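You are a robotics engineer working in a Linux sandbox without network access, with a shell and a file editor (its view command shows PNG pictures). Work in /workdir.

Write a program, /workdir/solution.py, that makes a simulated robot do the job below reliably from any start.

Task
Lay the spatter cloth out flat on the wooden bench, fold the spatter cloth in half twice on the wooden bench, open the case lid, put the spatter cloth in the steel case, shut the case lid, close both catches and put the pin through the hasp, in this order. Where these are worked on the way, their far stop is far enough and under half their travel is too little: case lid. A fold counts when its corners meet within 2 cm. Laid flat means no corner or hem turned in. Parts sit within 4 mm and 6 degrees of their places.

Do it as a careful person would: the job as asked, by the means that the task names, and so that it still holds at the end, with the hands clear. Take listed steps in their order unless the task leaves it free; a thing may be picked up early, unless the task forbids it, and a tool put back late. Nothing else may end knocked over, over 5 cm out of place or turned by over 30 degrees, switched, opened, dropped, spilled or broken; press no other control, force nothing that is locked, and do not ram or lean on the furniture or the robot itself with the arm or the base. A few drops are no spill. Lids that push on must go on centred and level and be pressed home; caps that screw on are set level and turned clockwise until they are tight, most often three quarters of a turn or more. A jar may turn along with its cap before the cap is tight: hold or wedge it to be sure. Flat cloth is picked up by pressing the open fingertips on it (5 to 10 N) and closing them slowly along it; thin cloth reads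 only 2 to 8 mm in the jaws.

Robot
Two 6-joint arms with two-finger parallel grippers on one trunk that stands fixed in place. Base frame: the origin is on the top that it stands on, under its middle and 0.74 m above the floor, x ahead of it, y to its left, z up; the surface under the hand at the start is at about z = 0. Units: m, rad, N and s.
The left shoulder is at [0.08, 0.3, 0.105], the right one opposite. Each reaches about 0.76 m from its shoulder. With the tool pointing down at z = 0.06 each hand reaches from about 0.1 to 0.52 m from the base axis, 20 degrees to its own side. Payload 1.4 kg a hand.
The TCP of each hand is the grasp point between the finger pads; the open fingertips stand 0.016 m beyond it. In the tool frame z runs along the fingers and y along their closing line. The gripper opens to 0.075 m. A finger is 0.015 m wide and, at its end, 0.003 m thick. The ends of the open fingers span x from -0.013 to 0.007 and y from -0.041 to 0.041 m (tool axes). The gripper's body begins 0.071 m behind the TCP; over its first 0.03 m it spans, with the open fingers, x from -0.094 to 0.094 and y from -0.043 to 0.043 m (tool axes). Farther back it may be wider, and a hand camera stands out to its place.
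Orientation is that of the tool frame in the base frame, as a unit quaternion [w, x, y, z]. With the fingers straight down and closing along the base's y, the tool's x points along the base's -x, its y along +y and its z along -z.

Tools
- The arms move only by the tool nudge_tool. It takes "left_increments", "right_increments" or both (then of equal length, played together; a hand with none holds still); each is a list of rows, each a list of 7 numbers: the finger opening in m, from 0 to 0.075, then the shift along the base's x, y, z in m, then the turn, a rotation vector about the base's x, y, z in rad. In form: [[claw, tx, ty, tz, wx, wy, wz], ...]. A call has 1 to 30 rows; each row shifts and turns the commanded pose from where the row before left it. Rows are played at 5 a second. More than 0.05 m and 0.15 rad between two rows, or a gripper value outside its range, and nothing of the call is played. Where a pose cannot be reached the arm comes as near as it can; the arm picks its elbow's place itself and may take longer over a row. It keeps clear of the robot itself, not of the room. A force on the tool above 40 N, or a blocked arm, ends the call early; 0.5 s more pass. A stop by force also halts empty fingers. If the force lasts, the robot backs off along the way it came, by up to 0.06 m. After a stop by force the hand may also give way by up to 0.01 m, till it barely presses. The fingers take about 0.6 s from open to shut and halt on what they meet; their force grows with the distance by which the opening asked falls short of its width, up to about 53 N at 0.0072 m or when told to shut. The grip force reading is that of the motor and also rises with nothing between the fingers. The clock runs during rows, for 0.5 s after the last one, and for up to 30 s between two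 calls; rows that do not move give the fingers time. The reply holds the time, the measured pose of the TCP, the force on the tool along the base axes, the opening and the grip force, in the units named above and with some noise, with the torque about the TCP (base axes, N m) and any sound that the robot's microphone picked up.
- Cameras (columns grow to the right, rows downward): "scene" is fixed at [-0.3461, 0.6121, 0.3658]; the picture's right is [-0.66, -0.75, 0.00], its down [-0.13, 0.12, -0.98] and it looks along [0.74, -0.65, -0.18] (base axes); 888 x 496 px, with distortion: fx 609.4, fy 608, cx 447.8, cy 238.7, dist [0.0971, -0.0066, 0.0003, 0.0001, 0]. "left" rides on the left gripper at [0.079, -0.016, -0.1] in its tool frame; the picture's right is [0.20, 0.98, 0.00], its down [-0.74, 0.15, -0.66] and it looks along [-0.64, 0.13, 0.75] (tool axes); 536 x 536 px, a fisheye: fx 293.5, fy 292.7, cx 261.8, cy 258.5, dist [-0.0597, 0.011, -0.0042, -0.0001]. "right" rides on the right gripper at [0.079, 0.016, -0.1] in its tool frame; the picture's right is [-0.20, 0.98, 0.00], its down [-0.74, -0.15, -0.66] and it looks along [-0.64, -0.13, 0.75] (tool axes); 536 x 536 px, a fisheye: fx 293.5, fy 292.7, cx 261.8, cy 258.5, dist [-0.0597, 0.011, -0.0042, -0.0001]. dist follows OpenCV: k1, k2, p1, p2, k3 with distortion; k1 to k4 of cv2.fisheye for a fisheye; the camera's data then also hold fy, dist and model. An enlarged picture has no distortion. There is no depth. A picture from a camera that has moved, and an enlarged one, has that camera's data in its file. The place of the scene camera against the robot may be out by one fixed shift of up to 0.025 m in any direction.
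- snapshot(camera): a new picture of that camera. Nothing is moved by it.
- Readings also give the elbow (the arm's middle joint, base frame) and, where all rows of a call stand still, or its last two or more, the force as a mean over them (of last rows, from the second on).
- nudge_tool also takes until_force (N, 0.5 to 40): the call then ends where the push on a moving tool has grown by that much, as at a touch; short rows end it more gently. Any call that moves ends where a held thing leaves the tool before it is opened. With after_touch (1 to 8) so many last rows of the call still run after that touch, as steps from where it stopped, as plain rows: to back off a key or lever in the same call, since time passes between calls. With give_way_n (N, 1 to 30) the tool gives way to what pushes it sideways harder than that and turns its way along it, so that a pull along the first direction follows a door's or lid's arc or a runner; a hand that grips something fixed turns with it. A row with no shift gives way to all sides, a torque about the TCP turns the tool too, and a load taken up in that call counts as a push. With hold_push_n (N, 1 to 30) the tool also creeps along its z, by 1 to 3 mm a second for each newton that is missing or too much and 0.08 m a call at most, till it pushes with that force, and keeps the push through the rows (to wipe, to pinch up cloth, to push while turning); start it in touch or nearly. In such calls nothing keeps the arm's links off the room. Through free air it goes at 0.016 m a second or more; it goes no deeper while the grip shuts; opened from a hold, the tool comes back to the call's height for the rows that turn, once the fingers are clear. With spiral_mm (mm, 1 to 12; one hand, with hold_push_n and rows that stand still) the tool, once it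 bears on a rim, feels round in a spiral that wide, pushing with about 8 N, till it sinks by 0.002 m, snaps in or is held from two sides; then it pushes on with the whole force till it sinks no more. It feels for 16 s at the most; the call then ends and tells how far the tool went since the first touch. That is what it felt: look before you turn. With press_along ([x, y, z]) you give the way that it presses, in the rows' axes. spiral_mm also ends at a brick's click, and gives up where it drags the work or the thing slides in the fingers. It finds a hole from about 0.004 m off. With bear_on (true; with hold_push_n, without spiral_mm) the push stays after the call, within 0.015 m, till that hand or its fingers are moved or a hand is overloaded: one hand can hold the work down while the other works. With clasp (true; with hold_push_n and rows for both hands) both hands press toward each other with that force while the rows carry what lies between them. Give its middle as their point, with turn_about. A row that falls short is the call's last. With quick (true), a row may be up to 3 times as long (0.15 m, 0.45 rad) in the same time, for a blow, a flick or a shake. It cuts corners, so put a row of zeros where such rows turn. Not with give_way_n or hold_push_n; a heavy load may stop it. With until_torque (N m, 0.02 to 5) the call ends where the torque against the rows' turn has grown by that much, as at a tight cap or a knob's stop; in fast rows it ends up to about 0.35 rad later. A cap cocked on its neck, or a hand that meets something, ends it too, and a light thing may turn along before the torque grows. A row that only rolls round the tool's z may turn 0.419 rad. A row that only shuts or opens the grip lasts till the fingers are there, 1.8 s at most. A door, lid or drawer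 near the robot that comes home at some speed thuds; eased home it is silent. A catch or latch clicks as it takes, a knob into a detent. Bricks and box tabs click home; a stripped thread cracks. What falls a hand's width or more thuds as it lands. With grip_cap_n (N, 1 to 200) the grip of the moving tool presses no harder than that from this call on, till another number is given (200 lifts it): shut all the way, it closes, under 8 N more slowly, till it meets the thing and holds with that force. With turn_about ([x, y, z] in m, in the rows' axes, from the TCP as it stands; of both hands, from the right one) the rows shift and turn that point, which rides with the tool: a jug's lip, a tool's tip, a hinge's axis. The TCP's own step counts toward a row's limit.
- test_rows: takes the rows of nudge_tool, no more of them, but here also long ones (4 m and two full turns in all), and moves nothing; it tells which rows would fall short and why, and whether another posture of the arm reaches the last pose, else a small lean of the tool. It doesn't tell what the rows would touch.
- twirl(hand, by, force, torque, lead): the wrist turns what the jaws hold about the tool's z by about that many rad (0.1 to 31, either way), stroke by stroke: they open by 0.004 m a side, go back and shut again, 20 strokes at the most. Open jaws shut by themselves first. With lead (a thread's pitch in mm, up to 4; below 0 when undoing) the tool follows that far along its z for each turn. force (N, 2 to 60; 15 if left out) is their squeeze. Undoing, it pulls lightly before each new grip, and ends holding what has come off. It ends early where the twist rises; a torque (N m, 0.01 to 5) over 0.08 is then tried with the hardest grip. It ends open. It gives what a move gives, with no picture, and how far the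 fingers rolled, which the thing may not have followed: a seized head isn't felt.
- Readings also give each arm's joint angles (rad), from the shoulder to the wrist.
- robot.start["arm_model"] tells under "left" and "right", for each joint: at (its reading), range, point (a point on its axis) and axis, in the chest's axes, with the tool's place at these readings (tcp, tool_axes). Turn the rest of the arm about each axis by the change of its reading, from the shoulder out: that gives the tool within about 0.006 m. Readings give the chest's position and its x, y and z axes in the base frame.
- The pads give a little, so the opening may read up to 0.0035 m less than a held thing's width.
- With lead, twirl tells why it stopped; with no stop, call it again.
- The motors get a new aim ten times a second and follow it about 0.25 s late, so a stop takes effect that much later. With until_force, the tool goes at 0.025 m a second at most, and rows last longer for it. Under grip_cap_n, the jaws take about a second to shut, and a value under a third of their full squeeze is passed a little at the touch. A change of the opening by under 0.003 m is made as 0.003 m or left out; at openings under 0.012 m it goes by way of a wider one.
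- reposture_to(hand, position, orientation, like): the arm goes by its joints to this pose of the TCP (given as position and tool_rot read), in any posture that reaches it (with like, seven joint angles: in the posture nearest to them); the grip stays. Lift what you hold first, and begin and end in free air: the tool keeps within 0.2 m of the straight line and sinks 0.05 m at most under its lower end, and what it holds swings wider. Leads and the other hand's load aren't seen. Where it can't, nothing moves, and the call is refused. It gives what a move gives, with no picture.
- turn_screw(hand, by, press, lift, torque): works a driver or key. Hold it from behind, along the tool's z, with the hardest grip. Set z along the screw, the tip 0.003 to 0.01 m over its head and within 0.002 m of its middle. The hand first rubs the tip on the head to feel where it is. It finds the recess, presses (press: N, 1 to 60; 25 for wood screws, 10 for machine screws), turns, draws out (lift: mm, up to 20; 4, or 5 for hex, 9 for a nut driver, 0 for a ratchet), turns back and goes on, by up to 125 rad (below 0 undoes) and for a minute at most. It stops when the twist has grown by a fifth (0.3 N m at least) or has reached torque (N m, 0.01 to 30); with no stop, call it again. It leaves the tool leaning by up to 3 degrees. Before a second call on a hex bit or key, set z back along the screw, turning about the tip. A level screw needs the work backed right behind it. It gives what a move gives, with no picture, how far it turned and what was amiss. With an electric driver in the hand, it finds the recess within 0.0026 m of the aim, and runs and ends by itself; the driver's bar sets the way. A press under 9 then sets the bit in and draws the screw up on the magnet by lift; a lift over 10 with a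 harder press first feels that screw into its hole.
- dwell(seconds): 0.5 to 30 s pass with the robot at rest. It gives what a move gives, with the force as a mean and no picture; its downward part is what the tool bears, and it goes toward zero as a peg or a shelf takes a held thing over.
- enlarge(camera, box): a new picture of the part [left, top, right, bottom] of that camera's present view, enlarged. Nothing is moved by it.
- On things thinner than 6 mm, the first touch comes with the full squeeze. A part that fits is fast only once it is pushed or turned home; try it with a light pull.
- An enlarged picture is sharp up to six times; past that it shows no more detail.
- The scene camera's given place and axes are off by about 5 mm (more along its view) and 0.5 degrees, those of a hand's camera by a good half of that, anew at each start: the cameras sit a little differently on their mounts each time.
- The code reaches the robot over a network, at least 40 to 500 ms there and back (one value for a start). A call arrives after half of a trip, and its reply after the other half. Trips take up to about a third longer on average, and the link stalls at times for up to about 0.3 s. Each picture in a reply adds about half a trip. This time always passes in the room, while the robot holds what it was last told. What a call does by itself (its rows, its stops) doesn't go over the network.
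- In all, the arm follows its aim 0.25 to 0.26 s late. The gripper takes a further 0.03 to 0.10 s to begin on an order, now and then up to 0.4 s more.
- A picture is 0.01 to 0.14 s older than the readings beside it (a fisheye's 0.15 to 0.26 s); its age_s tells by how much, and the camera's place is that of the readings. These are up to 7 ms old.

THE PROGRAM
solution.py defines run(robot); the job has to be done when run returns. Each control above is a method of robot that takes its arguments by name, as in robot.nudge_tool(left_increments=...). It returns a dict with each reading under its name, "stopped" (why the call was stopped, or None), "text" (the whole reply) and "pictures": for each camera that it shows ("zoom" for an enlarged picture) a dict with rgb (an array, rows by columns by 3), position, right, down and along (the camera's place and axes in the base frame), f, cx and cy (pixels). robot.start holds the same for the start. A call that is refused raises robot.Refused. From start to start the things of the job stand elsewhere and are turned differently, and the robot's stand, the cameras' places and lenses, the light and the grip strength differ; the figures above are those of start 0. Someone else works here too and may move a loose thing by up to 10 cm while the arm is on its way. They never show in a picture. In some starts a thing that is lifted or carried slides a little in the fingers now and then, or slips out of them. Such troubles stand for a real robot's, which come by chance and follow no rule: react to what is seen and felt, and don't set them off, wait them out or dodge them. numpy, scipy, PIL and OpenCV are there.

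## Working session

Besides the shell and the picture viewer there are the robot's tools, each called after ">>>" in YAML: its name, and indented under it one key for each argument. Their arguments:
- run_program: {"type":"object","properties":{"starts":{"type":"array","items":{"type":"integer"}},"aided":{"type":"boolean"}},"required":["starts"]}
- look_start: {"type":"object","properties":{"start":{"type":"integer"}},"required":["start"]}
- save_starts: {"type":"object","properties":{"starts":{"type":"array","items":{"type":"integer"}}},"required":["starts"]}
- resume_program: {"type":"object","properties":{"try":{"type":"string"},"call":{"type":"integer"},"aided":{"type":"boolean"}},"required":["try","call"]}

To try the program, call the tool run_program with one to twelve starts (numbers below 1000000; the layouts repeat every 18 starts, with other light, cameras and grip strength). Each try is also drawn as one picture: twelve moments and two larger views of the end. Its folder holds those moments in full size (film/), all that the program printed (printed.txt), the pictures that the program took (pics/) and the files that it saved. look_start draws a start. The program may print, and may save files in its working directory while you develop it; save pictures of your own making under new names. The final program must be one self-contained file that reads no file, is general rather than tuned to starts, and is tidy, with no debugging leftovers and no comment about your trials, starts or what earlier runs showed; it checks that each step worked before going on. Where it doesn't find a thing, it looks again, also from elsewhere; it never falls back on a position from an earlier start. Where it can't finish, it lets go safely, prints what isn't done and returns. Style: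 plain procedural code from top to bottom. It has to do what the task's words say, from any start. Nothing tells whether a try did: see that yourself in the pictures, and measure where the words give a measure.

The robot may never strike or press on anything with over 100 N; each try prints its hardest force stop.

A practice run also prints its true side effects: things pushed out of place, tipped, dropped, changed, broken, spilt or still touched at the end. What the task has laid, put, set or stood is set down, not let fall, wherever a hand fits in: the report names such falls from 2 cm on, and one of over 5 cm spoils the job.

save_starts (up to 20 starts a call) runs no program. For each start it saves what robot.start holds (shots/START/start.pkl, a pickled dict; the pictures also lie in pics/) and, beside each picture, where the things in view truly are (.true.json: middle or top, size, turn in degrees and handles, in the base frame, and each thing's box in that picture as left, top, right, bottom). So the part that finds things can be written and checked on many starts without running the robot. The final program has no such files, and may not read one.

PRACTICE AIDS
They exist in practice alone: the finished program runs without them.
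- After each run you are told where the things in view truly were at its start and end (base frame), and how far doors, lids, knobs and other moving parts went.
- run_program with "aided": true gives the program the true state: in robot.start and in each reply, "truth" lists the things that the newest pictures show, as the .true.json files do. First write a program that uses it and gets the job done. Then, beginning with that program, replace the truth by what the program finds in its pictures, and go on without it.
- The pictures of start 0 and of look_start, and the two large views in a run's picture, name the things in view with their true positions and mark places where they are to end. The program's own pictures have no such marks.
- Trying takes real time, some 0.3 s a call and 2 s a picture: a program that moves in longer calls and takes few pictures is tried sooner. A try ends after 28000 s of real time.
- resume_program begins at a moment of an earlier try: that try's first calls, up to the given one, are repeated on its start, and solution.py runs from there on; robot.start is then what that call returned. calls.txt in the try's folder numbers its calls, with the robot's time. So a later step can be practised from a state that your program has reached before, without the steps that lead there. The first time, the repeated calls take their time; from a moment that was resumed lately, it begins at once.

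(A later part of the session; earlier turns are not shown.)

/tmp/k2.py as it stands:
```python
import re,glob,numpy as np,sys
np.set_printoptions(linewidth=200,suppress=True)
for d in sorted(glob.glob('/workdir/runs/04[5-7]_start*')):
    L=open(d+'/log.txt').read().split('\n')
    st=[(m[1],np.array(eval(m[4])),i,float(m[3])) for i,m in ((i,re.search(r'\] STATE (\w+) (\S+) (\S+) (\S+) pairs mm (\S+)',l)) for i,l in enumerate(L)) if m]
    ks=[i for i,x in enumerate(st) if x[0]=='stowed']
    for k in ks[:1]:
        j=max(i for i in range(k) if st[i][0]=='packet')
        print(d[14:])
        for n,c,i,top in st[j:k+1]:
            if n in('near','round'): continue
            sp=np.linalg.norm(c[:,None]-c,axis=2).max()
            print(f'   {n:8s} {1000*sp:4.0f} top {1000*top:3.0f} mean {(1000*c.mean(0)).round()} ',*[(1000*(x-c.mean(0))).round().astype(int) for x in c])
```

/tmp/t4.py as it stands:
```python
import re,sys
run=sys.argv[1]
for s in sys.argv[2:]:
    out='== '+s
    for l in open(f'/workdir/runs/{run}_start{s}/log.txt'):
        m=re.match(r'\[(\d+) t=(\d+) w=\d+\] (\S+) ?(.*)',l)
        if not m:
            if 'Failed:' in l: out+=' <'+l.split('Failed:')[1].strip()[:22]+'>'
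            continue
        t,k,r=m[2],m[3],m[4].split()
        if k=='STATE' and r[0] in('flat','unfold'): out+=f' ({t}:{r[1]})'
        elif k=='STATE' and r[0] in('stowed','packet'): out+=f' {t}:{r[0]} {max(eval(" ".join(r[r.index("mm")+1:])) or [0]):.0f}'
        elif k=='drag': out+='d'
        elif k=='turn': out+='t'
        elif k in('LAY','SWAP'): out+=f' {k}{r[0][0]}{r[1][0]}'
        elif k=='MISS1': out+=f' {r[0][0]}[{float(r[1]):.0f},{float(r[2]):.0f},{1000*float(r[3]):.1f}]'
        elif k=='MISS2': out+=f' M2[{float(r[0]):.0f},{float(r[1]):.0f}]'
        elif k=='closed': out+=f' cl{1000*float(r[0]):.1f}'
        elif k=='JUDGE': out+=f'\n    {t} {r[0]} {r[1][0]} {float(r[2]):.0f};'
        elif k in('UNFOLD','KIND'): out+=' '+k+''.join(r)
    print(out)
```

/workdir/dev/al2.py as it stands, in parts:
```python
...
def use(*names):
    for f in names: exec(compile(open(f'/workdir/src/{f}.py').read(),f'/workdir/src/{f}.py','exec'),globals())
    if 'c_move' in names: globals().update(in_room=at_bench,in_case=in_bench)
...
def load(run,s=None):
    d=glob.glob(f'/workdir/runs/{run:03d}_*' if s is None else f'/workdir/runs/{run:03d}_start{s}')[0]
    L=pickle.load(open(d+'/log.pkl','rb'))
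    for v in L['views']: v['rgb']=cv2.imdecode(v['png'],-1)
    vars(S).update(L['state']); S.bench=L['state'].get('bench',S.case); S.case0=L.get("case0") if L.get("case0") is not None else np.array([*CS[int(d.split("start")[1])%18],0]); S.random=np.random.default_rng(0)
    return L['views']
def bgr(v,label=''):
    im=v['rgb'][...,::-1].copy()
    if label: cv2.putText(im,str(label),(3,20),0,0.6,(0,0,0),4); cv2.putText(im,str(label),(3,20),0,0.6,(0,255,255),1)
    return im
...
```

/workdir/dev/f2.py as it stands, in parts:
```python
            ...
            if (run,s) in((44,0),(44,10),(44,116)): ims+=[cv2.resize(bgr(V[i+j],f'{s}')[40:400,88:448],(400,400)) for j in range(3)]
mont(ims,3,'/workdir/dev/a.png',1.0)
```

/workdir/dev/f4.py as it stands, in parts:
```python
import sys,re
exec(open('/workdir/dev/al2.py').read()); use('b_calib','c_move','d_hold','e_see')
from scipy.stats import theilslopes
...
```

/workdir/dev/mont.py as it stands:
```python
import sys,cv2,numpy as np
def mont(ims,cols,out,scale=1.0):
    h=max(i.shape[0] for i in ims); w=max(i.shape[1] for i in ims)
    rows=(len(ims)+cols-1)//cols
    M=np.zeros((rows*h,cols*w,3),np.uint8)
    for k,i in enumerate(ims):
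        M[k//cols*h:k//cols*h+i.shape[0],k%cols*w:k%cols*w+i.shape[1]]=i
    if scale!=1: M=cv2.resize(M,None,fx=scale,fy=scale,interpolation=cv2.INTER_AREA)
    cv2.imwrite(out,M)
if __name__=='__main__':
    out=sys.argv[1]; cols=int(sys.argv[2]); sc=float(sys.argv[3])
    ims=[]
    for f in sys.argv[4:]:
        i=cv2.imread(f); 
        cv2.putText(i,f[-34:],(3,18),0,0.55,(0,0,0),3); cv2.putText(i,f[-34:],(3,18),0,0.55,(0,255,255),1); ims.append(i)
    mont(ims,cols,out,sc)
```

```bash
cd /workdir; python3 /tmp/t4.py 051 218 221 226 227 230 231 225 232 220 229 224 233; sed -i 's/04\[5-7\]_start/051_start/' /tmp/k2.py; python3 /tmp/k2.py | grep -v closed
```

```text
== 218 (152:0.28)tddd LAYTF (463:0.96) l[-8,274,2.3] r[-11,264,2.3] l[-7,196,2.3] r[-3,198,2.3]
    539 strip T 8; cl4.0 M2[3,171]
    620 packet T 12; 680:packet 12 cl5.6 749:stowed 11
== 221 (108:0.27)tdd LAYTF (359:0.62)t (390:0.56) LAYTT (475:0.91)dd SWAPTF (662:0.52) LAYTT (740:1) l[5,278,2.3] r[29,296,0.0] <the ridge was not pinc> (806:0.98) l[9,277,2.3] r[-20,310,0.0] <the ridge was not pinc> (872:0.95)dd LAYTT (1022:0.97) l[0,279,2.0] r[36,307,0.0] <the ridge was not pinc> (1078:0.99) l[5,279,2.6] r[-6,261,2.3] <the ridge was not pinc> (1166:0.93)d
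== 226 (90:0.27)td LAYTT (248:0.98) l[-0,259,2.2] r[3,262,2.2] l[0,197,2.2] r[5,188,2.2]
    319 strip T 9; cl4.3 M2[9,153]
    397 packet T 28; 447:packet 28 cl2.5 <not all layers were he> 473:stowed 28 484:packet 28 cl2.5 <not all layers were he> 513:stowed 37 527:packet 37 cl1.8 <not all layers were he> 562:stowed 38 576:packet 38 cl2.0 <not all layers were he> 605:stowed 38 620:packet 38 cl1.5 <not all layers were he> 650:stowed 38
== 227 (120:0.28)tdd LAYTT (371:0.99) l[-1,264,2.4] r[17,303,0.0] <the ridge was not pinc> (443:1) l[1,264,2.6] r[-11,255,2.4] l[0,198,2.6] r[-2,195,2.4]
    529 strip T 9; cl6.5 M2[5,154]
    621 packet T 29; 682:packet 29 cl3.4 749:stowed 28
== 230 (108:0.27)tdd LAYTT (330:0.94)d SWAPFF (405:0.95) l[-3,262,2.3] r[48,298,0.0] <the ridge was not pinc> (479:0.96)d LAYFF (550:0.97) l[-1,266,2.2] r[-14,260,2.3] <the ridge was not pinc> (618:0.95) l[-1,262,2.2] r[-5,266,2.2] l[5,202,2.2] r[-2,189,2.2]
    699 strip T 8; cl3.8 M2[1,161]
    778 packet T 14; 839:packet 14 cl3.2 890:stowed 15
== 231 (105:0.28)tdd LAYTT (318:0.98) l[-40,249,2.3] r[-4,257,2.3] <the ridge was not pinc> (377:0.95)dd LAYTT (562:0.98) l[-16,243,2.3] r[-4,263,2.3] <the ridge was not pinc> (618:0.92)dd LAYTT (802:0.97) l[2,259,2.7] r[-0,259,2.3] l[9,203,2.7] r[5,196,2.3]
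    868 strip T 11; cl3.8 M2[3,166]
    941 packet T 13; 994:packet 13 cl4.2 1047:stowed 16 <the left arm was kept > <the pin was missed> <the left arm was kept >
== 225 (178:0.27)td LAYTT (391:0.99) l[-2,258,2.4] r[-15,258,2.4] <the ridge was not pinc> (488:0.97) l[-2,258,2.7] r[-13,258,2.6] l[0,172,2.7] r[-6,201,2.6] <the ridge was off the > (572:0.58) LAYTT (655:0.99) l[-3,255,2.4] r[-10,252,2.4] l[-2,205,2.4] r[3,189,2.4]
    749 strip T 9; cl4.4 M2[-1,166]
    844 packet T 14; 912:packet 14 cl3.4 973:stowed 11
== 232 (96:0.28)td LAYTT (252:0.99) l[3,266,2.4] r[-1,262,2.2] l[5,194,2.4] r[4,192,2.2]
    321 strip T 9; cl3.9 M2[6,168]
    393 packet T 18; 442:packet 18 cl4.1 494:stowed 22
== 220 (103:0.29)td LAYTT (293:1) l[-5,264,2.3] r[28,303,0.0] <the ridge was not pinc> (364:0.98) l[-2,261,2.3] r[-11,252,2.3] l[1,204,2.3] r[5,191,2.3]
    444 strip T 5; cl4.7 M2[1,162]
    527 packet T 14; 585:packet 14 cl4.2 643:stowed 20
== 229 (146:0.24)tdd LAYTF (396:0.98) l[4,263,2.8] r[1,264,2.5] l[5,210,2.8] r[1,196,2.5]
    471 strip T 12; cl3.4 M2[-0,162]
    537 packet T 17; 593:packet 17 cl4.0 649:stowed 24
== 224 (108:0.3)tdd LAYTT (354:0.94)d SWAPFF (438:0.97) l[-4,268,2.3] r[32,299,0.0] <the ridge was not pinc> (505:0.99) l[0,265,2.2] r[-6,260,2.2] l[1,202,2.2] r[0,193,2.2]
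    579 strip T 7; cl3.9 M2[-2,167]
    650 packet T 13; 703:packet 13 cl4.4 769:stowed 22
== 233 (108:0.27)ttd LAYTT (332:0.98) l[1,268,2.2] r[-4,252,2.2] l[-3,208,2.2] r[1,200,2.2]
    410 strip T 6; cl3.7 M2[2,159]
    496 packet T 11; 554:packet 11 cl3.5 621:stowed 39
051_start218
   packet     12 top  16 mean [  57. -282.    4.]  [1 4 0] [1 2 6] [ 4 -5 -3] [-5  0 -1]
   hang       53 top 162 mean [59. 85. 11.]  [ 0  4 -5] [ 8 23  7] [ -7 -27  -2] [-1  2 -1]
   draped     15 top  38 mean [46. 62.  8.]  [ 3  4 -1] [-1  6  6] [ 2 -6 -2] [-3 -3 -1]
   stowed     11 top  44 mean [50. 55.  8.]  [ 2  5 -1] [0 2 6] [ 1 -5 -2] [-4 -2 -1]
051_start220
   packet     14 top  18 mean [ -49. -280.    2.]  [-1  3  0] [-1  4  3] [ 6 -7 -1] [-4  2 -1]
   hang       37 top 151 mean [68. 92.  7.]  [-2 11 -2] [ 5 16  5] [  2 -20  -2] [-6 -7 -2]
   draped     19 top  36 mean [70. 60.  6.]  [-4  6  0] [-1  3  3] [  8 -10  -1] [-4  2 -1]
   stowed     20 top  30 mean [70. 61.  6.]  [-5  5  0] [-1  3  3] [  8 -10  -1] [-4  2 -1]
051_start224
   packet     13 top  19 mean [  48. -281.    4.]  [1 2 0] [-1  4  5] [ 5 -5 -2] [-6  0 -2]
   hang       32 top 170 mean [67. 94. 21.]  [ 4  6 -1] [-7 14  2] [  4 -16  -2] [-2 -5  0]
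   draped     21 top  36 mean [71. 63.  7.]  [ 2  4 -1] [-5  6  5] [ 8 -9 -2] [-4 -1 -2]
   stowed     22 top  29 mean [72. 63.  7.]  [ 1  4 -1] [-6  7  5] [ 8 -9 -2] [-5 -1 -2]
051_start225
   packet     14 top  18 mean [   1. -279.    3.]  [-1  2  0] [2 2 4] [ 6 -6 -2] [-6  1 -1]
   hang       27 top 160 mean [70. 98. 13.]  [ 2  9 -3] [-3 10  2] [  7 -14   3] [-5 -6 -3]
   draped     11 top  43 mean [60. 68.  6.]  [2 2 1] [-1  4  2] [ 3 -6 -1] [-5  0 -1]
   stowed     11 top  42 mean [60. 68.  6.]  [2 2 1] [-1  4  2] [ 3 -6 -1] [-4  0 -1]
051_start226
   packet     28 top  32 mean [ -51. -282.    3.]  [-3  6  0] [ 11 -11   3] [ 2 -3 -2] [-10   7  -2]
   stowed     28 top  31 mean [ -51. -283.    3.]  [-3  7  0] [ 11 -11   3] [ 2 -3 -2] [-10   7  -2]
051_start227
   packet     29 top  30 mean [  57. -287.    2.]  [0 6 0] [ 10 -10   3] [ 2 -3 -1] [-11   9  -1]
   hang       50 top 159 mean [65. 82.  8.]  [ 0  3 -3] [ 9 24  7] [ -3 -24  -2] [-6 -2 -3]
   draped     28 top  38 mean [63. 67.  6.]  [-2 10  0] [1 4 2] [  7 -16  -1] [-5  4 -1]
   stowed     28 top  30 mean [63. 67.  6.]  [-2 10  0] [1 4 2] [  7 -16  -1] [-5  4 -1]
051_start229
   packet     17 top  29 mean [   2. -280.    3.]  [-2  5  0] [ 2 -1  3] [ 7 -8 -2] [-6  3 -1]
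   hang       47 top 164 mean [70. 90. 14.]  [ 2 12 -3] [ 9 18 11] [ -5 -25  -2] [-8 -6 -6]
   draped     25 top  38 mean [63. 61. 14.]  [3 3 3] [ 6  5 12] [-3 -4 -9] [-6 -4 -7]
   stowed     24 top  29 mean [63. 62. 13.]  [3 4 3] [ 7  6 12] [-3 -4 -8] [-6 -4 -6]
051_start230
   packet     14 top  17 mean [  58. -279.    3.]  [-3  2  0] [0 0 4] [ 5 -7 -2] [-3  4 -2]
   hang       39 top 169 mean [64. 89. 16.]  [7 4 1] [-8 19  2] [ -2 -19  -1] [ 3 -3 -3]
   draped     15 top  43 mean [68. 61.  7.]  [4 3 0] [-7  4  4] [ 0 -8 -2] [ 3  0 -1]
   stowed     15 top  42 mean [68. 61.  7.]  [4 3 0] [-6  4  4] [ 0 -8 -2] [ 3  0 -1]
051_start231
   packet     13 top  17 mean [  52. -276.    3.]  [-2  6 -1] [ 1 -1  6] [ 5 -6 -2] [-5  1 -2]
   hang       35 top 164 mean [65. 90. 12.]  [ 2  4 -3] [ 3 18  6] [  1 -16  -2] [-7 -6 -1]
   draped     16 top  37 mean [64. 63.  9.]  [ 0  5 -3] [-1  3  9] [ 2 -6 -4] [-1 -2 -3]
   stowed     16 top  26 mean [64. 63.  9.]  [ 0  5 -3] [-1  3  9] [ 2 -6 -4] [-1 -2 -3]
051_start232
   packet     18 top  23 mean [  54. -286.    3.]  [-1  1  0] [ 4 -1  3] [ 6 -6 -2] [-8  5 -1]
   hang       28 top 155 mean [63. 90.  8.]  [-1  5  1] [ 5 13  6] [  7 -11  -2] [-11  -8  -3]
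   draped     22 top  40 mean [63. 63.  8.]  [-1  2  0] [1 3 2] [10 -7 -3] [-10   2  -1]
   stowed     22 top  34 mean [63. 63.  8.]  [-1  2  0] [2 4 2] [10 -7 -3] [-10   2  -1]
051_start233
   packet     11 top  16 mean [  61. -284.    2.]  [1 1 0] [4 0 3] [ 2 -4 -1] [-6  3 -1]
   hang       40 top 171 mean [ 65. 104.  24.]  [9 3 1] [-28   1   1] [12 -3  0] [ 7 -2 -1]
   draped     41 top  44 mean [75. 58.  7.]  [ 7 -1  0] [-25  11   4] [11 -8 -2] [ 8 -3 -1]
   stowed     39 top  42 mean [76. 57.  7.]  [6 0 0] [-24  11   4] [10 -7 -2] [ 7 -2 -1]
```

```bash
cd /workdir; cat > /tmp/k4.py <<'E'
import re,glob,numpy as np,sys
np.set_printoptions(linewidth=200,suppress=True)
for d in sorted(sum((glob.glob(f'/workdir/runs/{r}_start*') for r in sys.argv[1:]),[])):
    L=open(d+'/log.txt').read().split('\n')
    for i,l in enumerate(L):
        if '] ridge1' not in l: continue
        r=l.split('] ',1)[1].split(' ')
        seg=L[i:i+70]
        m=[x.split('] ',1)[1].split() for x in seg if '] MISS1' in x][:2]
        if len(m)<2: continue
        st=[x for x in L[:i] if 'STATE flat' in x][-1]; c=np.array(eval(st.split('] ',1)[1].split()[4]))
        bd=[x for x in seg if 'pinch/bear_down r' in x or 'pinch r ' in x][:2]
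        g=lambda x:(np.array(eval(re.search(r'tip (\S+)',x)[1]))*1000).round(1)
        F=lambda x:np.array(eval(re.search(r' F (\S+)',x)[1]))
        tl=re.findall(r"'right': (?:np.float64\()?(-?[\d.]+)",l)
        print(d[14:].replace('_start',' '),'x',np.round(eval(r[4]),2),'z',np.round(eval(r[5]),2),'trim/tilt',[round(float(t),3) for t in tl],'R: %4.0f %4.0f %.1f'%(float(m[1][2]),float(m[1][3]),1000*float(m[1][4])),'edge y %.0f'%(1000*np.sort(c[:,1])[:2].mean()),*[f'{g(x)} F{F(x)}' for x in bd])
E
python3 /tmp/k4.py 047 050 051
```

```text
047 198 x [ 0.02 -1.   -0.  ] z [-0.  0. -1.] trim/tilt [-0.003, 0.0] R:   -7  260 2.6 edge y -478 [ -83.4 -461.9   13.2] F[0.4 0.7 1. ] [ -83.2 -461.6    3. ] F[0.1 1.4 9.4]
047 198 x [ 0.05 -1.   -0.  ] z [-0.  0. -1.] trim/tilt [-0.003, 0.0] R:   -6  261 2.5 edge y -471 [ -77.  -460.5   13.2] F[0.1 0.6 1.3] [ -78.8 -460.7    3. ] F[-0.8  1.3  8.7]
047 199 x [-0.04 -1.    0.05] z [-0.   -0.05 -1.  ] trim/tilt [-0.003, 0.0] R:   25  294 0.0 edge y -487 [ -55.4 -470.4   13.6] F[-0.6  0.1  0. ] [ -51.8 -467.9    1.4] F[-0.2  1.1  7.5]
047 199 x [-0.07 -1.    0.05] z [-0.04 -0.05 -1.  ] trim/tilt [-0.003, -0.035] R:  -10  254 2.3 edge y -490 [ -59.3 -467.3   13.2] F[-0.3  0.   0.9] [ -58.8 -469.     0.8] F[-0.7  2.   9.9]
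047 201 x [-0.01 -1.    0.05] z [-0.   -0.05 -1.  ] trim/tilt [-0.003, 0.0] R:   -5  248 2.2 edge y -480 [ -81.7 -460.9   13.8] F[0.  0.2 0.6] [ -83.5 -463.    -0.8] F[-0.1  1.5  7. ]
047 202 x [-0.02 -1.    0.05] z [-0.   -0.05 -1.  ] trim/tilt [-0.003, 0.0] R:  -12  253 2.3 edge y -485 [-120.9 -468.4   12.2] F[ 1.2 -0.3  1.3] [-120.4 -468.8   -0.1] F[-0.4  2.1  7. ]
047 204 x [-0.03 -1.    0.05] z [-0.   -0.05 -1.  ] trim/tilt [-0.003, 0.0] R:   -8  259 2.7 edge y -485 [-142.4 -465.8   13.5] F[-0.1  0.   0.9] [-143.8 -466.9    0.5] F[-0.4  0.8  7.4]
047 205 x [ 0.02 -1.    0.05] z [ 0.   -0.05 -1.  ] trim/tilt [-0.003, 0.0] R:  -10  254 2.6 edge y -480 [-130.5 -461.6   12.4] F[1.  0.5 0.4] [-132.  -461.4    0.6] F[-0.3  0.8  7.5]
047 206 x [-0.03 -0.98 -0.2 ] z [ 0.01  0.2  -0.98] trim/tilt [-0.003, 0.0] R:   -5  264 2.2 edge y -477 [ -53.4 -456.7   12.8] F[-0.7  0.8 -0.2] [ -54.1 -457.2    3.3] F[-0.8  0.2  7.7]
047 210 x [-0.   -1.    0.05] z [-0.   -0.05 -1.  ] trim/tilt [-0.003, 0.0] R:   -4  248 2.2 edge y -478 [-131.6 -460.2   11.9] F[-0.2  0.5  1.3] [-130.9 -460.6   -1.3] F[0.2 1.7 7.6]
047 210 x [ 0.02 -1.    0.05] z [ 0.   -0.05 -1.  ] trim/tilt [-0.003, 0.0] R:  -10  246 2.5 edge y -480 [-130.8 -464.9   12.4] F[0.5 0.  1.6] [-129.7 -465.9   -1. ] F[-1.4  1.8  8.4]
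047 210 x [-0.02 -1.    0.05] z [-0.   -0.05 -1.  ] trim/tilt [-0.004, 0.0] R:   -8  246 2.3 edge y -475 [-133.1 -459.8   12. ] F[1.1 0.1 1.3] [-134.5 -460.1   -0.9] F[-0.7  1.   8.3]
047 210 x [-0.01 -1.    0.05] z [-0.   -0.05 -1.  ] trim/tilt [-0.004, 0.0] R:   -4  250 2.5 edge y -481 [-133.5 -465.7   12.5] F[ 1.   0.2 -0.1] [-134.5 -466.3   -1.1] F[-0.3  2.2  7.8]
047 211 x [ 0.   -1.    0.05] z [ 0.   -0.05 -1.  ] trim/tilt [-0.003, 0.0] R:    1  261 2.3 edge y -476 [ -75.7 -457.1   13.1] F[0.2 0.5 0.3] [ -75.3 -458.3    0.8] F[-1.   1.2  6.8]
047 215 x [-0.02 -0.99 -0.15] z [ 0.    0.15 -0.99] trim/tilt [-0.003, 0.0] R:   -8  266 2.4 edge y -478 [ -57.7 -459.    11.7] F[0.6 0.6 0.8] [ -50.8 -457.9    2.8] F[ 0.4 -0.2  6.8]
047 215 x [ 0.04 -0.97 -0.25] z [-0.01  0.25 -0.97] trim/tilt [-0.003, 0.0] R:    3  263 2.2 edge y -479 [ -50.1 -459.1   11.7] F[-0.6 -0.7  1.4] [ -52.7 -460.6    3. ] F[-0.4 -0.2  7.6]
050 198 x [-0.07 -1.    0.05] z [-0.   -0.05 -1.  ] trim/tilt [-0.003, 0.0] R:   -4  266 2.3 edge y -487 [-108.6 -467.7   13.9] F[0.3 1.2 0.4] [-111.  -470.1    4. ] F[-0.7  1.4  8.1]
050 199 x [ 0.   -1.   -0.05] z [-0.    0.05 -1.  ] trim/tilt [-0.003, 0.0] R:  -10  255 2.3 edge y -478 [ -55.8 -460.    13.1] F[ 0.2 -0.5  0.6] [ -59.2 -462.1    1.4] F[-0.3  1.9  8.5]
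050 201 x [-0.02 -1.    0.05] z [-0.   -0.05 -1.  ] trim/tilt [-0.003, 0.0] R:   -6  253 2.2 edge y -480 [ -81.7 -461.7   13.5] F[0.3 0.6 0.9] [ -81.4 -462.8   -0.3] F[0.1 0.9 8.8]
050 204 x [-0.01 -1.    0.05] z [-0.   -0.05 -1.  ] trim/tilt [-0.003, 0.0] R:  -10  256 2.3 edge y -479 [-132.  -459.4   11. ] F[0.1 0.3 0.9] [-134.8 -461.5    0.8] F[0.  1.5 7.4]
050 205 x [ 0.05 -1.    0.05] z [ 0.   -0.05 -1.  ] trim/tilt [-0.003, 0.0] R:   -6  260 2.2 edge y -480 [-131.1 -459.8   12. ] F[-0.3  0.5  1.2] [-131.4 -461.1    0.1] F[-0.1  1.4  7.5]
050 206 x [-0.   -0.98 -0.2 ] z [ 0.    0.2  -0.98] trim/tilt [-0.003, 0.0] R:   -8  261 2.5 edge y -484 [ -54.7 -463.4   13. ] F[-0.4  0.6  2. ] [ -55.6 -466.5    3.1] F[-0.9  1.1  8.2]
050 210 x [ 0.   -1.    0.05] z [ 0.   -0.05 -1.  ] trim/tilt [-0.003, 0.0] R:   -3  250 2.5 edge y -479 [-126.7 -463.4   11.8] F[-0.4  1.   1.2] [-128.4 -463.5   -0.9] F[-0.2  1.6  7. ]
050 211 x [-0.02 -1.   -0.  ] z [ 0.  0. -1.] trim/tilt [-0.003, 0.0] R:   -4  266 2.3 edge y -468 [ -75.4 -448.6   10.7] F[ 0.8 -0.8  0.9] [ -77.1 -452.     0.3] F[0.1 0.7 7.7]
050 215 x [ 0.01 -0.98 -0.2 ] z [-0.    0.2  -0.98] trim/tilt [-0.003, 0.0] R:   -4  259 2.2 edge y -476 [ -54.6 -454.8   13.8] F[-0.5 -1.4  0.8] [ -56.4 -455.3    3. ] F[-0.7 -0.3  8.5]
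050 215 x [ 0.02 -0.98 -0.2 ] z [-0.    0.2  -0.98] trim/tilt [-0.003, 0.0] R:   -5  259 2.2 edge y -482 [ -54.1 -459.4   15.8] F[-0.1  0.7  0.7] [ -55.  -457.8    2.6] F[-0.4  0.5  8. ]
051 218 x [ 0.07 -1.    0.05] z [ 0.   -0.05 -1.  ] trim/tilt [-0.003, 0.0] R:  -11  264 2.3 edge y -474 [ -43.2 -457.2   12.2] F[ 0.  -0.5  0.6] [ -45.7 -458.1    2.4] F[-0.5  1.4  8.4]
051 220 x [-0.03 -1.    0.05] z [-0.   -0.05 -1.  ] trim/tilt [-0.003, 0.0] R:   28  303 0.0 edge y -476 [-134.8 -457.    11.5] F[-0.9  0.6  0.7] [-135.8 -458.1    1.1] F[-0.3  1.8  6.8]
051 220 x [-0.03 -1.    0.05] z [-0.04 -0.05 -1.  ] trim/tilt [-0.003, -0.035] R:  -11  252 2.3 edge y -479 [-132.6 -461.7   12.2] F[-0.3  1.2 -0.5] [-132.  -464.3    0.7] F[-1.1  1.9  8.1]
051 221 x [-0.09 -0.99  0.05] z [-0.   -0.05 -1.  ] trim/tilt [-0.003, 0.0] R:   29  296 0.0 edge y -487 [ -52.9 -469.4   11.8] F[ 0.6 -0.2  1.9] [ -52.9 -470.1    2.5] F[0.8 2.3 7.8]
051 221 x [-0.09 -0.99  0.05] z [-0.04 -0.05 -1.  ] trim/tilt [-0.003, -0.035] R:  -20  310 0.0 edge y -484 [ -54.3 -467.6   11.8] F[-0.2  0.4  1.1] [ -55.2 -467.5    2.7] F[-1.   0.3  8.3]
051 221 x [-0.03 -1.    0.05] z [-0.   -0.05 -1.  ] trim/tilt [-0.003, 0.0] R:   36  307 0.0 edge y -484 [ -50.9 -467.5   12.5] F[0.1 0.  1.5] [ -51.1 -468.8    2.4] F[0.2 1.2 7.7]
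051 221 x [-0.01 -1.    0.05] z [-0.04 -0.05 -1.  ] trim/tilt [-0.003, -0.035] R:   -6  261 2.3 edge y -482 [ -47.4 -466.2   13.5] F[0.4 0.1 0.8] [ -46.  -469.5    2.6] F[-1.4  1.3  8.4]
051 224 x [-0.01 -0.98 -0.2 ] z [ 0.    0.2  -0.98] trim/tilt [-0.003, 0.0] R:   32  299 0.0 edge y -484 [ -68.5 -465.    11.6] F[-0.5  0.5  0.1] [ -68.5 -466.4    2.3] F[-0.6  1.   8.9]
051 224 x [-0.02 -0.97 -0.25] z [-0.03  0.25 -0.97] trim/tilt [-0.003, -0.035] R:   -6  260 2.2 edge y -482 [ -67.6 -464.9   12. ] F[0.9 1.3 0.8] [ -71.9 -466.3    2.6] F[-1.6  1.   7.3]
051 225 x [ 0.03 -1.    0.05] z [ 0.   -0.05 -1.  ] trim/tilt [-0.003, 0.0] R:  -15  258 2.4 edge y -481 [ -76.8 -465.1   12.3] F[-0.7  0.6  0. ] [ -78.4 -464.1    0.5] F[-1.3  0.6  7.9]
051 225 x [ 0.02 -1.    0.05] z [ 0.   -0.05 -1.  ] trim/tilt [-0.004, 0.0] R:  -13  258 2.6 edge y -484 [ -77.2 -467.1   13.2] F[-0.3  0.5  0.5] [ -74.6 -467.8    0.9] F[-1.   1.6  8.2]
051 225 x [ 0.01 -1.    0.05] z [ 0.   -0.05 -1.  ] trim/tilt [-0.005, 0.0] R:  -10  252 2.4 edge y -478 [ -82.4 -461.3   13. ] F[0.9 0.2 1.7] [ -82.5 -462.4    1.3] F[-1.6  1.4  7.1]
051 226 x [ 0.   -1.    0.05] z [ 0.   -0.05 -1.  ] trim/tilt [-0.003, 0.0] R:    3  262 2.2 edge y -476 [-134.7 -456.3   12.5] F[ 0.2 -0.2  0.9] [-135.7 -457.6   -1.4] F[-0.1  1.6  8. ]
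051 227 x [ 0.02 -1.    0.05] z [ 0.   -0.05 -1.  ] trim/tilt [-0.003, 0.0] R:   17  303 0.0 edge y -482 [ -40.8 -464.    12.1] F[ 1.  -0.6  1.6] [ -42.  -466.6    1.2] F[0.5 1.  6.8]
051 227 x [ 0.03 -1.    0.05] z [-0.03 -0.05 -1.  ] trim/tilt [-0.003, -0.035] R:  -11  255 2.4 edge y -486 [ -40.2 -470.3   12.5] F[0.  1.6 1.3] [ -39.6 -471.6    1.2] F[-1.  1.  8.]
051 229 x [-0.02 -1.   -0.  ] z [ 0.  0. -1.] trim/tilt [-0.003, 0.0] R:    1  264 2.5 edge y -467 [ -79.8 -447.9   11.8] F[ 0.6 -0.6  0.5] [ -81.5 -450.1    1.1] F[0.7 1.  8. ]
051 230 x [-0.07 -1.   -0.05] z [ 0.    0.05 -1.  ] trim/tilt [-0.003, 0.0] R:   48  298 0.0 edge y -462 [ -64.9 -443.8   12.4] F[-0.7  0.1  0.9] [ -68.4 -444.6    1.4] F[0.3 1.5 7.6]
051 230 x [-0.07 -1.   -0.  ] z [-0.03  0.   -1.  ] trim/tilt [-0.003, -0.035] R:  -14  260 2.3 edge y -474 [ -69.5 -455.7   12.8] F[-1.   0.2  0.1] [ -66.4 -458.4    1.1] F[-1.   2.9  8.6]
051 230 x [-0.07 -1.    0.05] z [-0.04 -0.05 -1.  ] trim/tilt [-0.004, -0.035] R:   -5  266 2.2 edge y -478 [ -60.3 -460.6   13.1] F[0.  0.9 2. ] [ -61.1 -461.3    1.2] F[-1.9  0.8  8.6]
051 231 x [-0.05 -1.    0.05] z [-0.   -0.05 -1.  ] trim/tilt [-0.003, 0.0] R:   -4  257 2.3 edge y -480 [ -55.7 -466.3   11.8] F[ 0.4 -0.3  1.2] [ -56.2 -467.3    1.9] F[-1.6  1.1  8.7]
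051 231 x [-0.   -1.    0.05] z [-0.   -0.05 -1.  ] trim/tilt [-0.003, 0.0] R:   -4  263 2.3 edge y -478 [ -53.8 -465.6   12.2] F[0.  1.2 0.8] [ -54.7 -466.     2.4] F[-0.8  2.1  7. ]
051 231 x [-0.02 -1.    0.05] z [-0.   -0.05 -1.  ] trim/tilt [-0.003, 0.0] R:   -0  259 2.3 edge y -477 [ -54.  -463.7   10.9] F[-0.6  1.1  1.8] [ -54.9 -465.5    2.1] F[-0.2  2.2  7.5]
051 232 x [ 0.   -1.   -0.05] z [-0.    0.05 -1.  ] trim/tilt [-0.003, 0.0] R:   -1  262 2.2 edge y -480 [ -53.  -459.9   11.9] F[0.  0.4 0.1] [ -52.2 -460.5    2.5] F[-1.   1.4  7.6]
051 233 x [-0.01 -0.97 -0.25] z [ 0.    0.25 -0.97] trim/tilt [-0.003, 0.0] R:   -4  252 2.2 edge y -476 [ -55.6 -457.    13.6] F[1.4 0.3 0.7] [ -57.2 -457.7    0.5] F[-1.3 -0.2  8.4]
```

```bash
cd /workdir; cat > /tmp/k5.py <<'E'
import sys
exec(open('/workdir/dev/al2.py').read()); use('b_calib','c_move','d_hold','e_see')
run=int(sys.argv[1]); rows=[]
for s in sys.argv[2:]:
    V=load(run,int(s)); 
    k=[i for i,v in enumerate(V) if v.get('tag')=='fold2'][0]
    last=lambda t:max(i for i in range(k+1) if str(V[i].get('tag')).startswith(t))
    row=[]
    for t in ('pull','over','closed','tent','hang','fold2'):
        i=last(t)
        im=cv2.resize(bgr(V[i],f'{s}')[0:440,48:488],(320,320)); cv2.putText(im,f'{s} {t}',(4,16),0,.55,(255,255,255),2); row.append(im)
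    rows.append(np.hstack(row))
cv2.imwrite('/workdir/dev/a.png',np.vstack(rows))
E
python3 /tmp/k5.py 51 226 227 233 229; for s in 226 227 233; do echo == $s; awk '/STATE fold1/{f=1} f{print} /STATE fold2/{exit}' runs/051_start$s/log.txt | grep -E "STATE|hems|on_edge|closed|MISS2|folded|pinched" | cut -c1-190; grep "folded?" runs/051_start$s/log.txt | tail -1; done
```

```text
== 226
[203 t=319 w=681] STATE fold1 0.51 0.015 [[-0.044,-0.176,0.001],[-0.038,-0.177,0.002],[-0.04,-0.483,0.003],[-0.044,-0.475,0.002]] pairs mm [6.0,9.0,299.0,306.0,307.0,298.0]
[203 t=319 w=681] folded? [0.3062,0.1508] 0.947
[205 t=325 w=689] hems right [152.5,154.3182] true [-156.0,-155.0,143.0,151.0] 0.068
[205 t=325 w=689] on_edge right 7.32
[213 t=335 w=728] pinched right 0.0032
[213 t=335 w=728] STATE gathered 0.47 0.034 [[-0.061,-0.188,0.001],[-0.055,-0.189,0.002],[-0.055,-0.474,0.003],[-0.058,-0.467,0.001]] pairs mm [6.0,8.0,279.0,285.0,286.0,278.0]
[216 t=339 w=742] hems right [114.1667,112.8333] true [-117.0,-115.0,103.0,109.0] 0.0032
[216 t=339 w=742] STATE pull60 0.42 0.043 [[-0.089,-0.216,0.001],[-0.083,-0.218,0.002],[-0.085,-0.442,0.003],[-0.089,-0.436,0.002]] pairs mm [6.0,7.0,220.0,224.0,226.0,218.0]
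[220 t=343 w=750] STATE over 0.43 0.039 [[-0.09,-0.216,0.001],[-0.084,-0.218,0.002],[-0.085,-0.442,0.003],[-0.089,-0.436,0.002]] pairs mm [6.0,7.0,220.0,224.0,226.0,218.0]
[224 t=358 w=792] STATE closed 0.4 0.05 [[-0.092,-0.222,0.001],[-0.087,-0.225,0.002],[-0.09,-0.44,0.003],[-0.093,-0.434,0.001]] pairs mm [6.0,7.0,212.0,215.0,218.0,209.0]
[224 t=358 w=792] closed 0.0043
[225 t=358 w=794] hems right [109.6579,111.0] true [-112.0,-109.0,100.0,106.0] 0.0043
[228 t=361 w=805] hems right [71.75,80.8333] true [-72.0,-70.0,72.0,78.0] 0.0043
[228 t=361 w=805] STATE tent 0.29 0.111 [[-0.087,-0.261,0.001],[-0.081,-0.263,0.002],[-0.09,-0.411,0.002],[-0.094,-0.405,0.001]] pairs mm [6.0,7.0,144.0,148.0,150.0,143.0]
[228 t=361 w=805] MISS2 9.083 152.6
[232 t=367 w=825] STATE hang 0.09 0.199 [[-0.051,-0.164,0.04],[-0.027,-0.164,0.076],[-0.039,-0.191,0.046],[-0.05,-0.184,0.044]] pairs mm [43.0,13.0,20.0,42.0,30.0,44.0]
[235 t=374 w=854] STATE draped 0.25 0.047 [[-0.054,-0.277,0.003],[-0.04,-0.295,0.006],[-0.049,-0.286,0.001],[-0.061,-0.276,0.001]] pairs mm [23.0,16.0,7.0,14.0,10.0,29.0]
[246 t=397 w=890] STATE fold2 0.28 0.032 [[-0.054,-0.276,0.003],[-0.04,-0.293,0.006],[-0.049,-0.285,0.001],[-0.061,-0.275,0.001]] pairs mm [22.0,16.0,7.0,13.0,10.0,28.0]
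[246 t=397 w=890] folded? [0.1609,0.1629] 0.9345
== 227
[279 t=529 w=993] STATE fold1 0.5 0.016 [[0.04,-0.178,0.001],[0.046,-0.18,0.002],[0.046,-0.484,0.007],[0.04,-0.477,0.005]] pairs mm [6.0,9.0,299.0,304.0,306.0,297.0]
[279 t=529 w=993] folded? [0.322,0.154] 0.9399
[281 t=536 w=1002] hems right [158.7333,155.8333] true [-157.0,-155.0,142.0,149.0] 0.0679
[281 t=536 w=1002] on_edge right 2.75
[290 t=552 w=1060] pinched right 0.0034
[290 t=552 w=1060] STATE gathered 0.46 0.039 [[0.019,-0.188,0.001],[0.023,-0.19,0.002],[0.028,-0.476,0.007],[0.026,-0.471,0.005]] pairs mm [5.0,6.0,283.0,286.0,288.0,281.0]
[293 t=557 w=1080] hems right [117.5,120.0] true [-117.0,-115.0,108.0,112.0] 0.0034
[293 t=557 w=1080] STATE pull60 0.43 0.043 [[-0.002,-0.216,0.001],[0.001,-0.218,0.002],[0.0,-0.445,0.007],[-0.004,-0.441,0.005]] pairs mm [4.0,6.0,225.0,227.0,229.0,223.0]
[297 t=562 w=1095] STATE over 0.43 0.038 [[-0.002,-0.216,0.001],[0.001,-0.218,0.002],[0.0,-0.445,0.007],[-0.004,-0.441,0.005]] pairs mm [4.0,6.0,225.0,227.0,229.0,223.0]
[301 t=574 w=1141] STATE closed 0.4 0.046 [[-0.004,-0.222,0.001],[-0.001,-0.224,0.002],[-0.003,-0.441,0.008],[-0.007,-0.436,0.005]] pairs mm [4.0,7.0,214.0,217.0,219.0,212.0]
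[301 t=574 w=1141] closed 0.0065
[302 t=574 w=1147] hems right [111.9706,116.0] true [-110.0,-108.0,104.0,109.0] 0.0065
[307 t=580 w=1175] hems right [74.6667,79.5909] true [-71.0,-69.0,71.0,75.0] 0.0065
[307 t=580 w=1175] STATE tent 0.29 0.106 [[0.003,-0.262,0.001],[0.006,-0.264,0.002],[-0.001,-0.408,0.007],[-0.005,-0.404,0.004]] pairs mm [4.0,6.0,142.0,144.0,146.0,140.0]
[307 t=580 w=1175] MISS2 4.924 154.3
[312 t=588 w=1211] STATE hang 0.08 0.196 [[0.059,-0.18,0.039],[0.075,-0.186,0.067],[0.055,-0.208,0.045],[0.05,-0.188,0.039]] pairs mm [33.0,21.0,12.0,37.0,29.0,38.0]
[318 t=599 w=1261] STATE draped 0.25 0.049 [[0.057,-0.282,0.002],[0.067,-0.298,0.005],[0.059,-0.29,0.001],[0.046,-0.279,0.001]] pairs mm [19.0,17.0,11.0,12.0,8.0,29.0]
[327 t=621 w=1303] STATE fold2 0.27 0.03 [[0.057,-0.281,0.002],[0.067,-0.297,0.005],[0.059,-0.29,0.001],[0.046,-0.278,0.001]] pairs mm [19.0,18.0,11.0,11.0,9.0,29.0]
[327 t=621 w=1303] folded? [0.1634,0.164] 0.9333
== 233
[217 t=410 w=847] STATE fold1 0.51 0.016 [[0.037,-0.175,0.001],[0.042,-0.174,0.003],[0.044,-0.481,0.002],[0.04,-0.476,0.001]] pairs mm [5.0,6.0,301.0,307.0,306.0,302.0]
[217 t=410 w=847] folded? [0.3124,0.1553] 0.9498
[219 t=416 w=854] hems right [150.2353,158.5] true [-151.0,-150.0,151.0,156.0] 0.0678
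[219 t=416 w=854] on_edge right 4.5
[228 t=431 w=909] pinched right 0.0033
[228 t=431 w=909] STATE gathered 0.47 0.032 [[0.02,-0.186,0.001],[0.023,-0.184,0.003],[0.03,-0.474,0.002],[0.026,-0.469,0.001]] pairs mm [4.0,6.0,283.0,290.0,288.0,285.0]
[231 t=436 w=926] hems right [117.2411,114.8333] true [-118.0,-117.0,105.0,107.0] 0.0033
[231 t=436 w=926] STATE pull60 0.42 0.042 [[-0.003,-0.213,0.001],[0.001,-0.212,0.003],[0.005,-0.437,0.002],[0.001,-0.435,0.001]] pairs mm [5.0,5.0,222.0,225.0,224.0,223.0]
[235 t=445 w=948] STATE over 0.42 0.04 [[-0.002,-0.213,0.001],[0.001,-0.212,0.003],[0.005,-0.438,0.002],[0.001,-0.435,0.001]] pairs mm [4.0,5.0,222.0,226.0,225.0,223.0]
[240 t=457 w=987] STATE closed 0.4 0.041 [[-0.008,-0.218,0.001],[-0.005,-0.217,0.003],[0.001,-0.435,0.002],[-0.002,-0.433,0.001]] pairs mm [4.0,4.0,215.0,218.0,217.0,216.0]
[240 t=457 w=987] closed 0.0037
[241 t=457 w=990] hems right [112.1667,111.5667] true [-114.0,-113.0,102.0,104.0] 0.0037
[244 t=461 w=1006] hems right [78.4167,80.8333] true [-78.0,-78.0,73.0,76.0] 0.0037
[244 t=461 w=1006] STATE tent 0.28 0.103 [[-0.006,-0.251,0.001],[-0.003,-0.251,0.003],[-0.005,-0.405,0.002],[-0.007,-0.402,0.001]] pairs mm [4.0,4.0,151.0,154.0,154.0,151.0]
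[244 t=461 w=1006] MISS2 2.417 159.3
[248 t=468 w=1043] STATE hang 0.08 0.191 [[0.052,-0.188,0.04],[0.062,-0.172,0.047],[0.054,-0.198,0.039],[0.048,-0.195,0.039]] pairs mm [20.0,7.0,8.0,28.0,10.0,28.0]
[252 t=477 w=1088] STATE draped 0.24 0.039 [[0.062,-0.283,0.002],[0.065,-0.284,0.005],[0.063,-0.288,0.001],[0.055,-0.281,0.001]] pairs mm [4.0,11.0,7.0,6.0,5.0,11.0]
[261 t=496 w=1125] STATE fold2 0.27 0.016 [[0.062,-0.283,0.002],[0.065,-0.284,0.005],[0.063,-0.288,0.001],[0.055,-0.281,0.001]] pairs mm [4.0,11.0,7.0,6.0,5.0,11.0]
[261 t=496 w=1125] folded? [0.1589,0.1578] 0.9694
```

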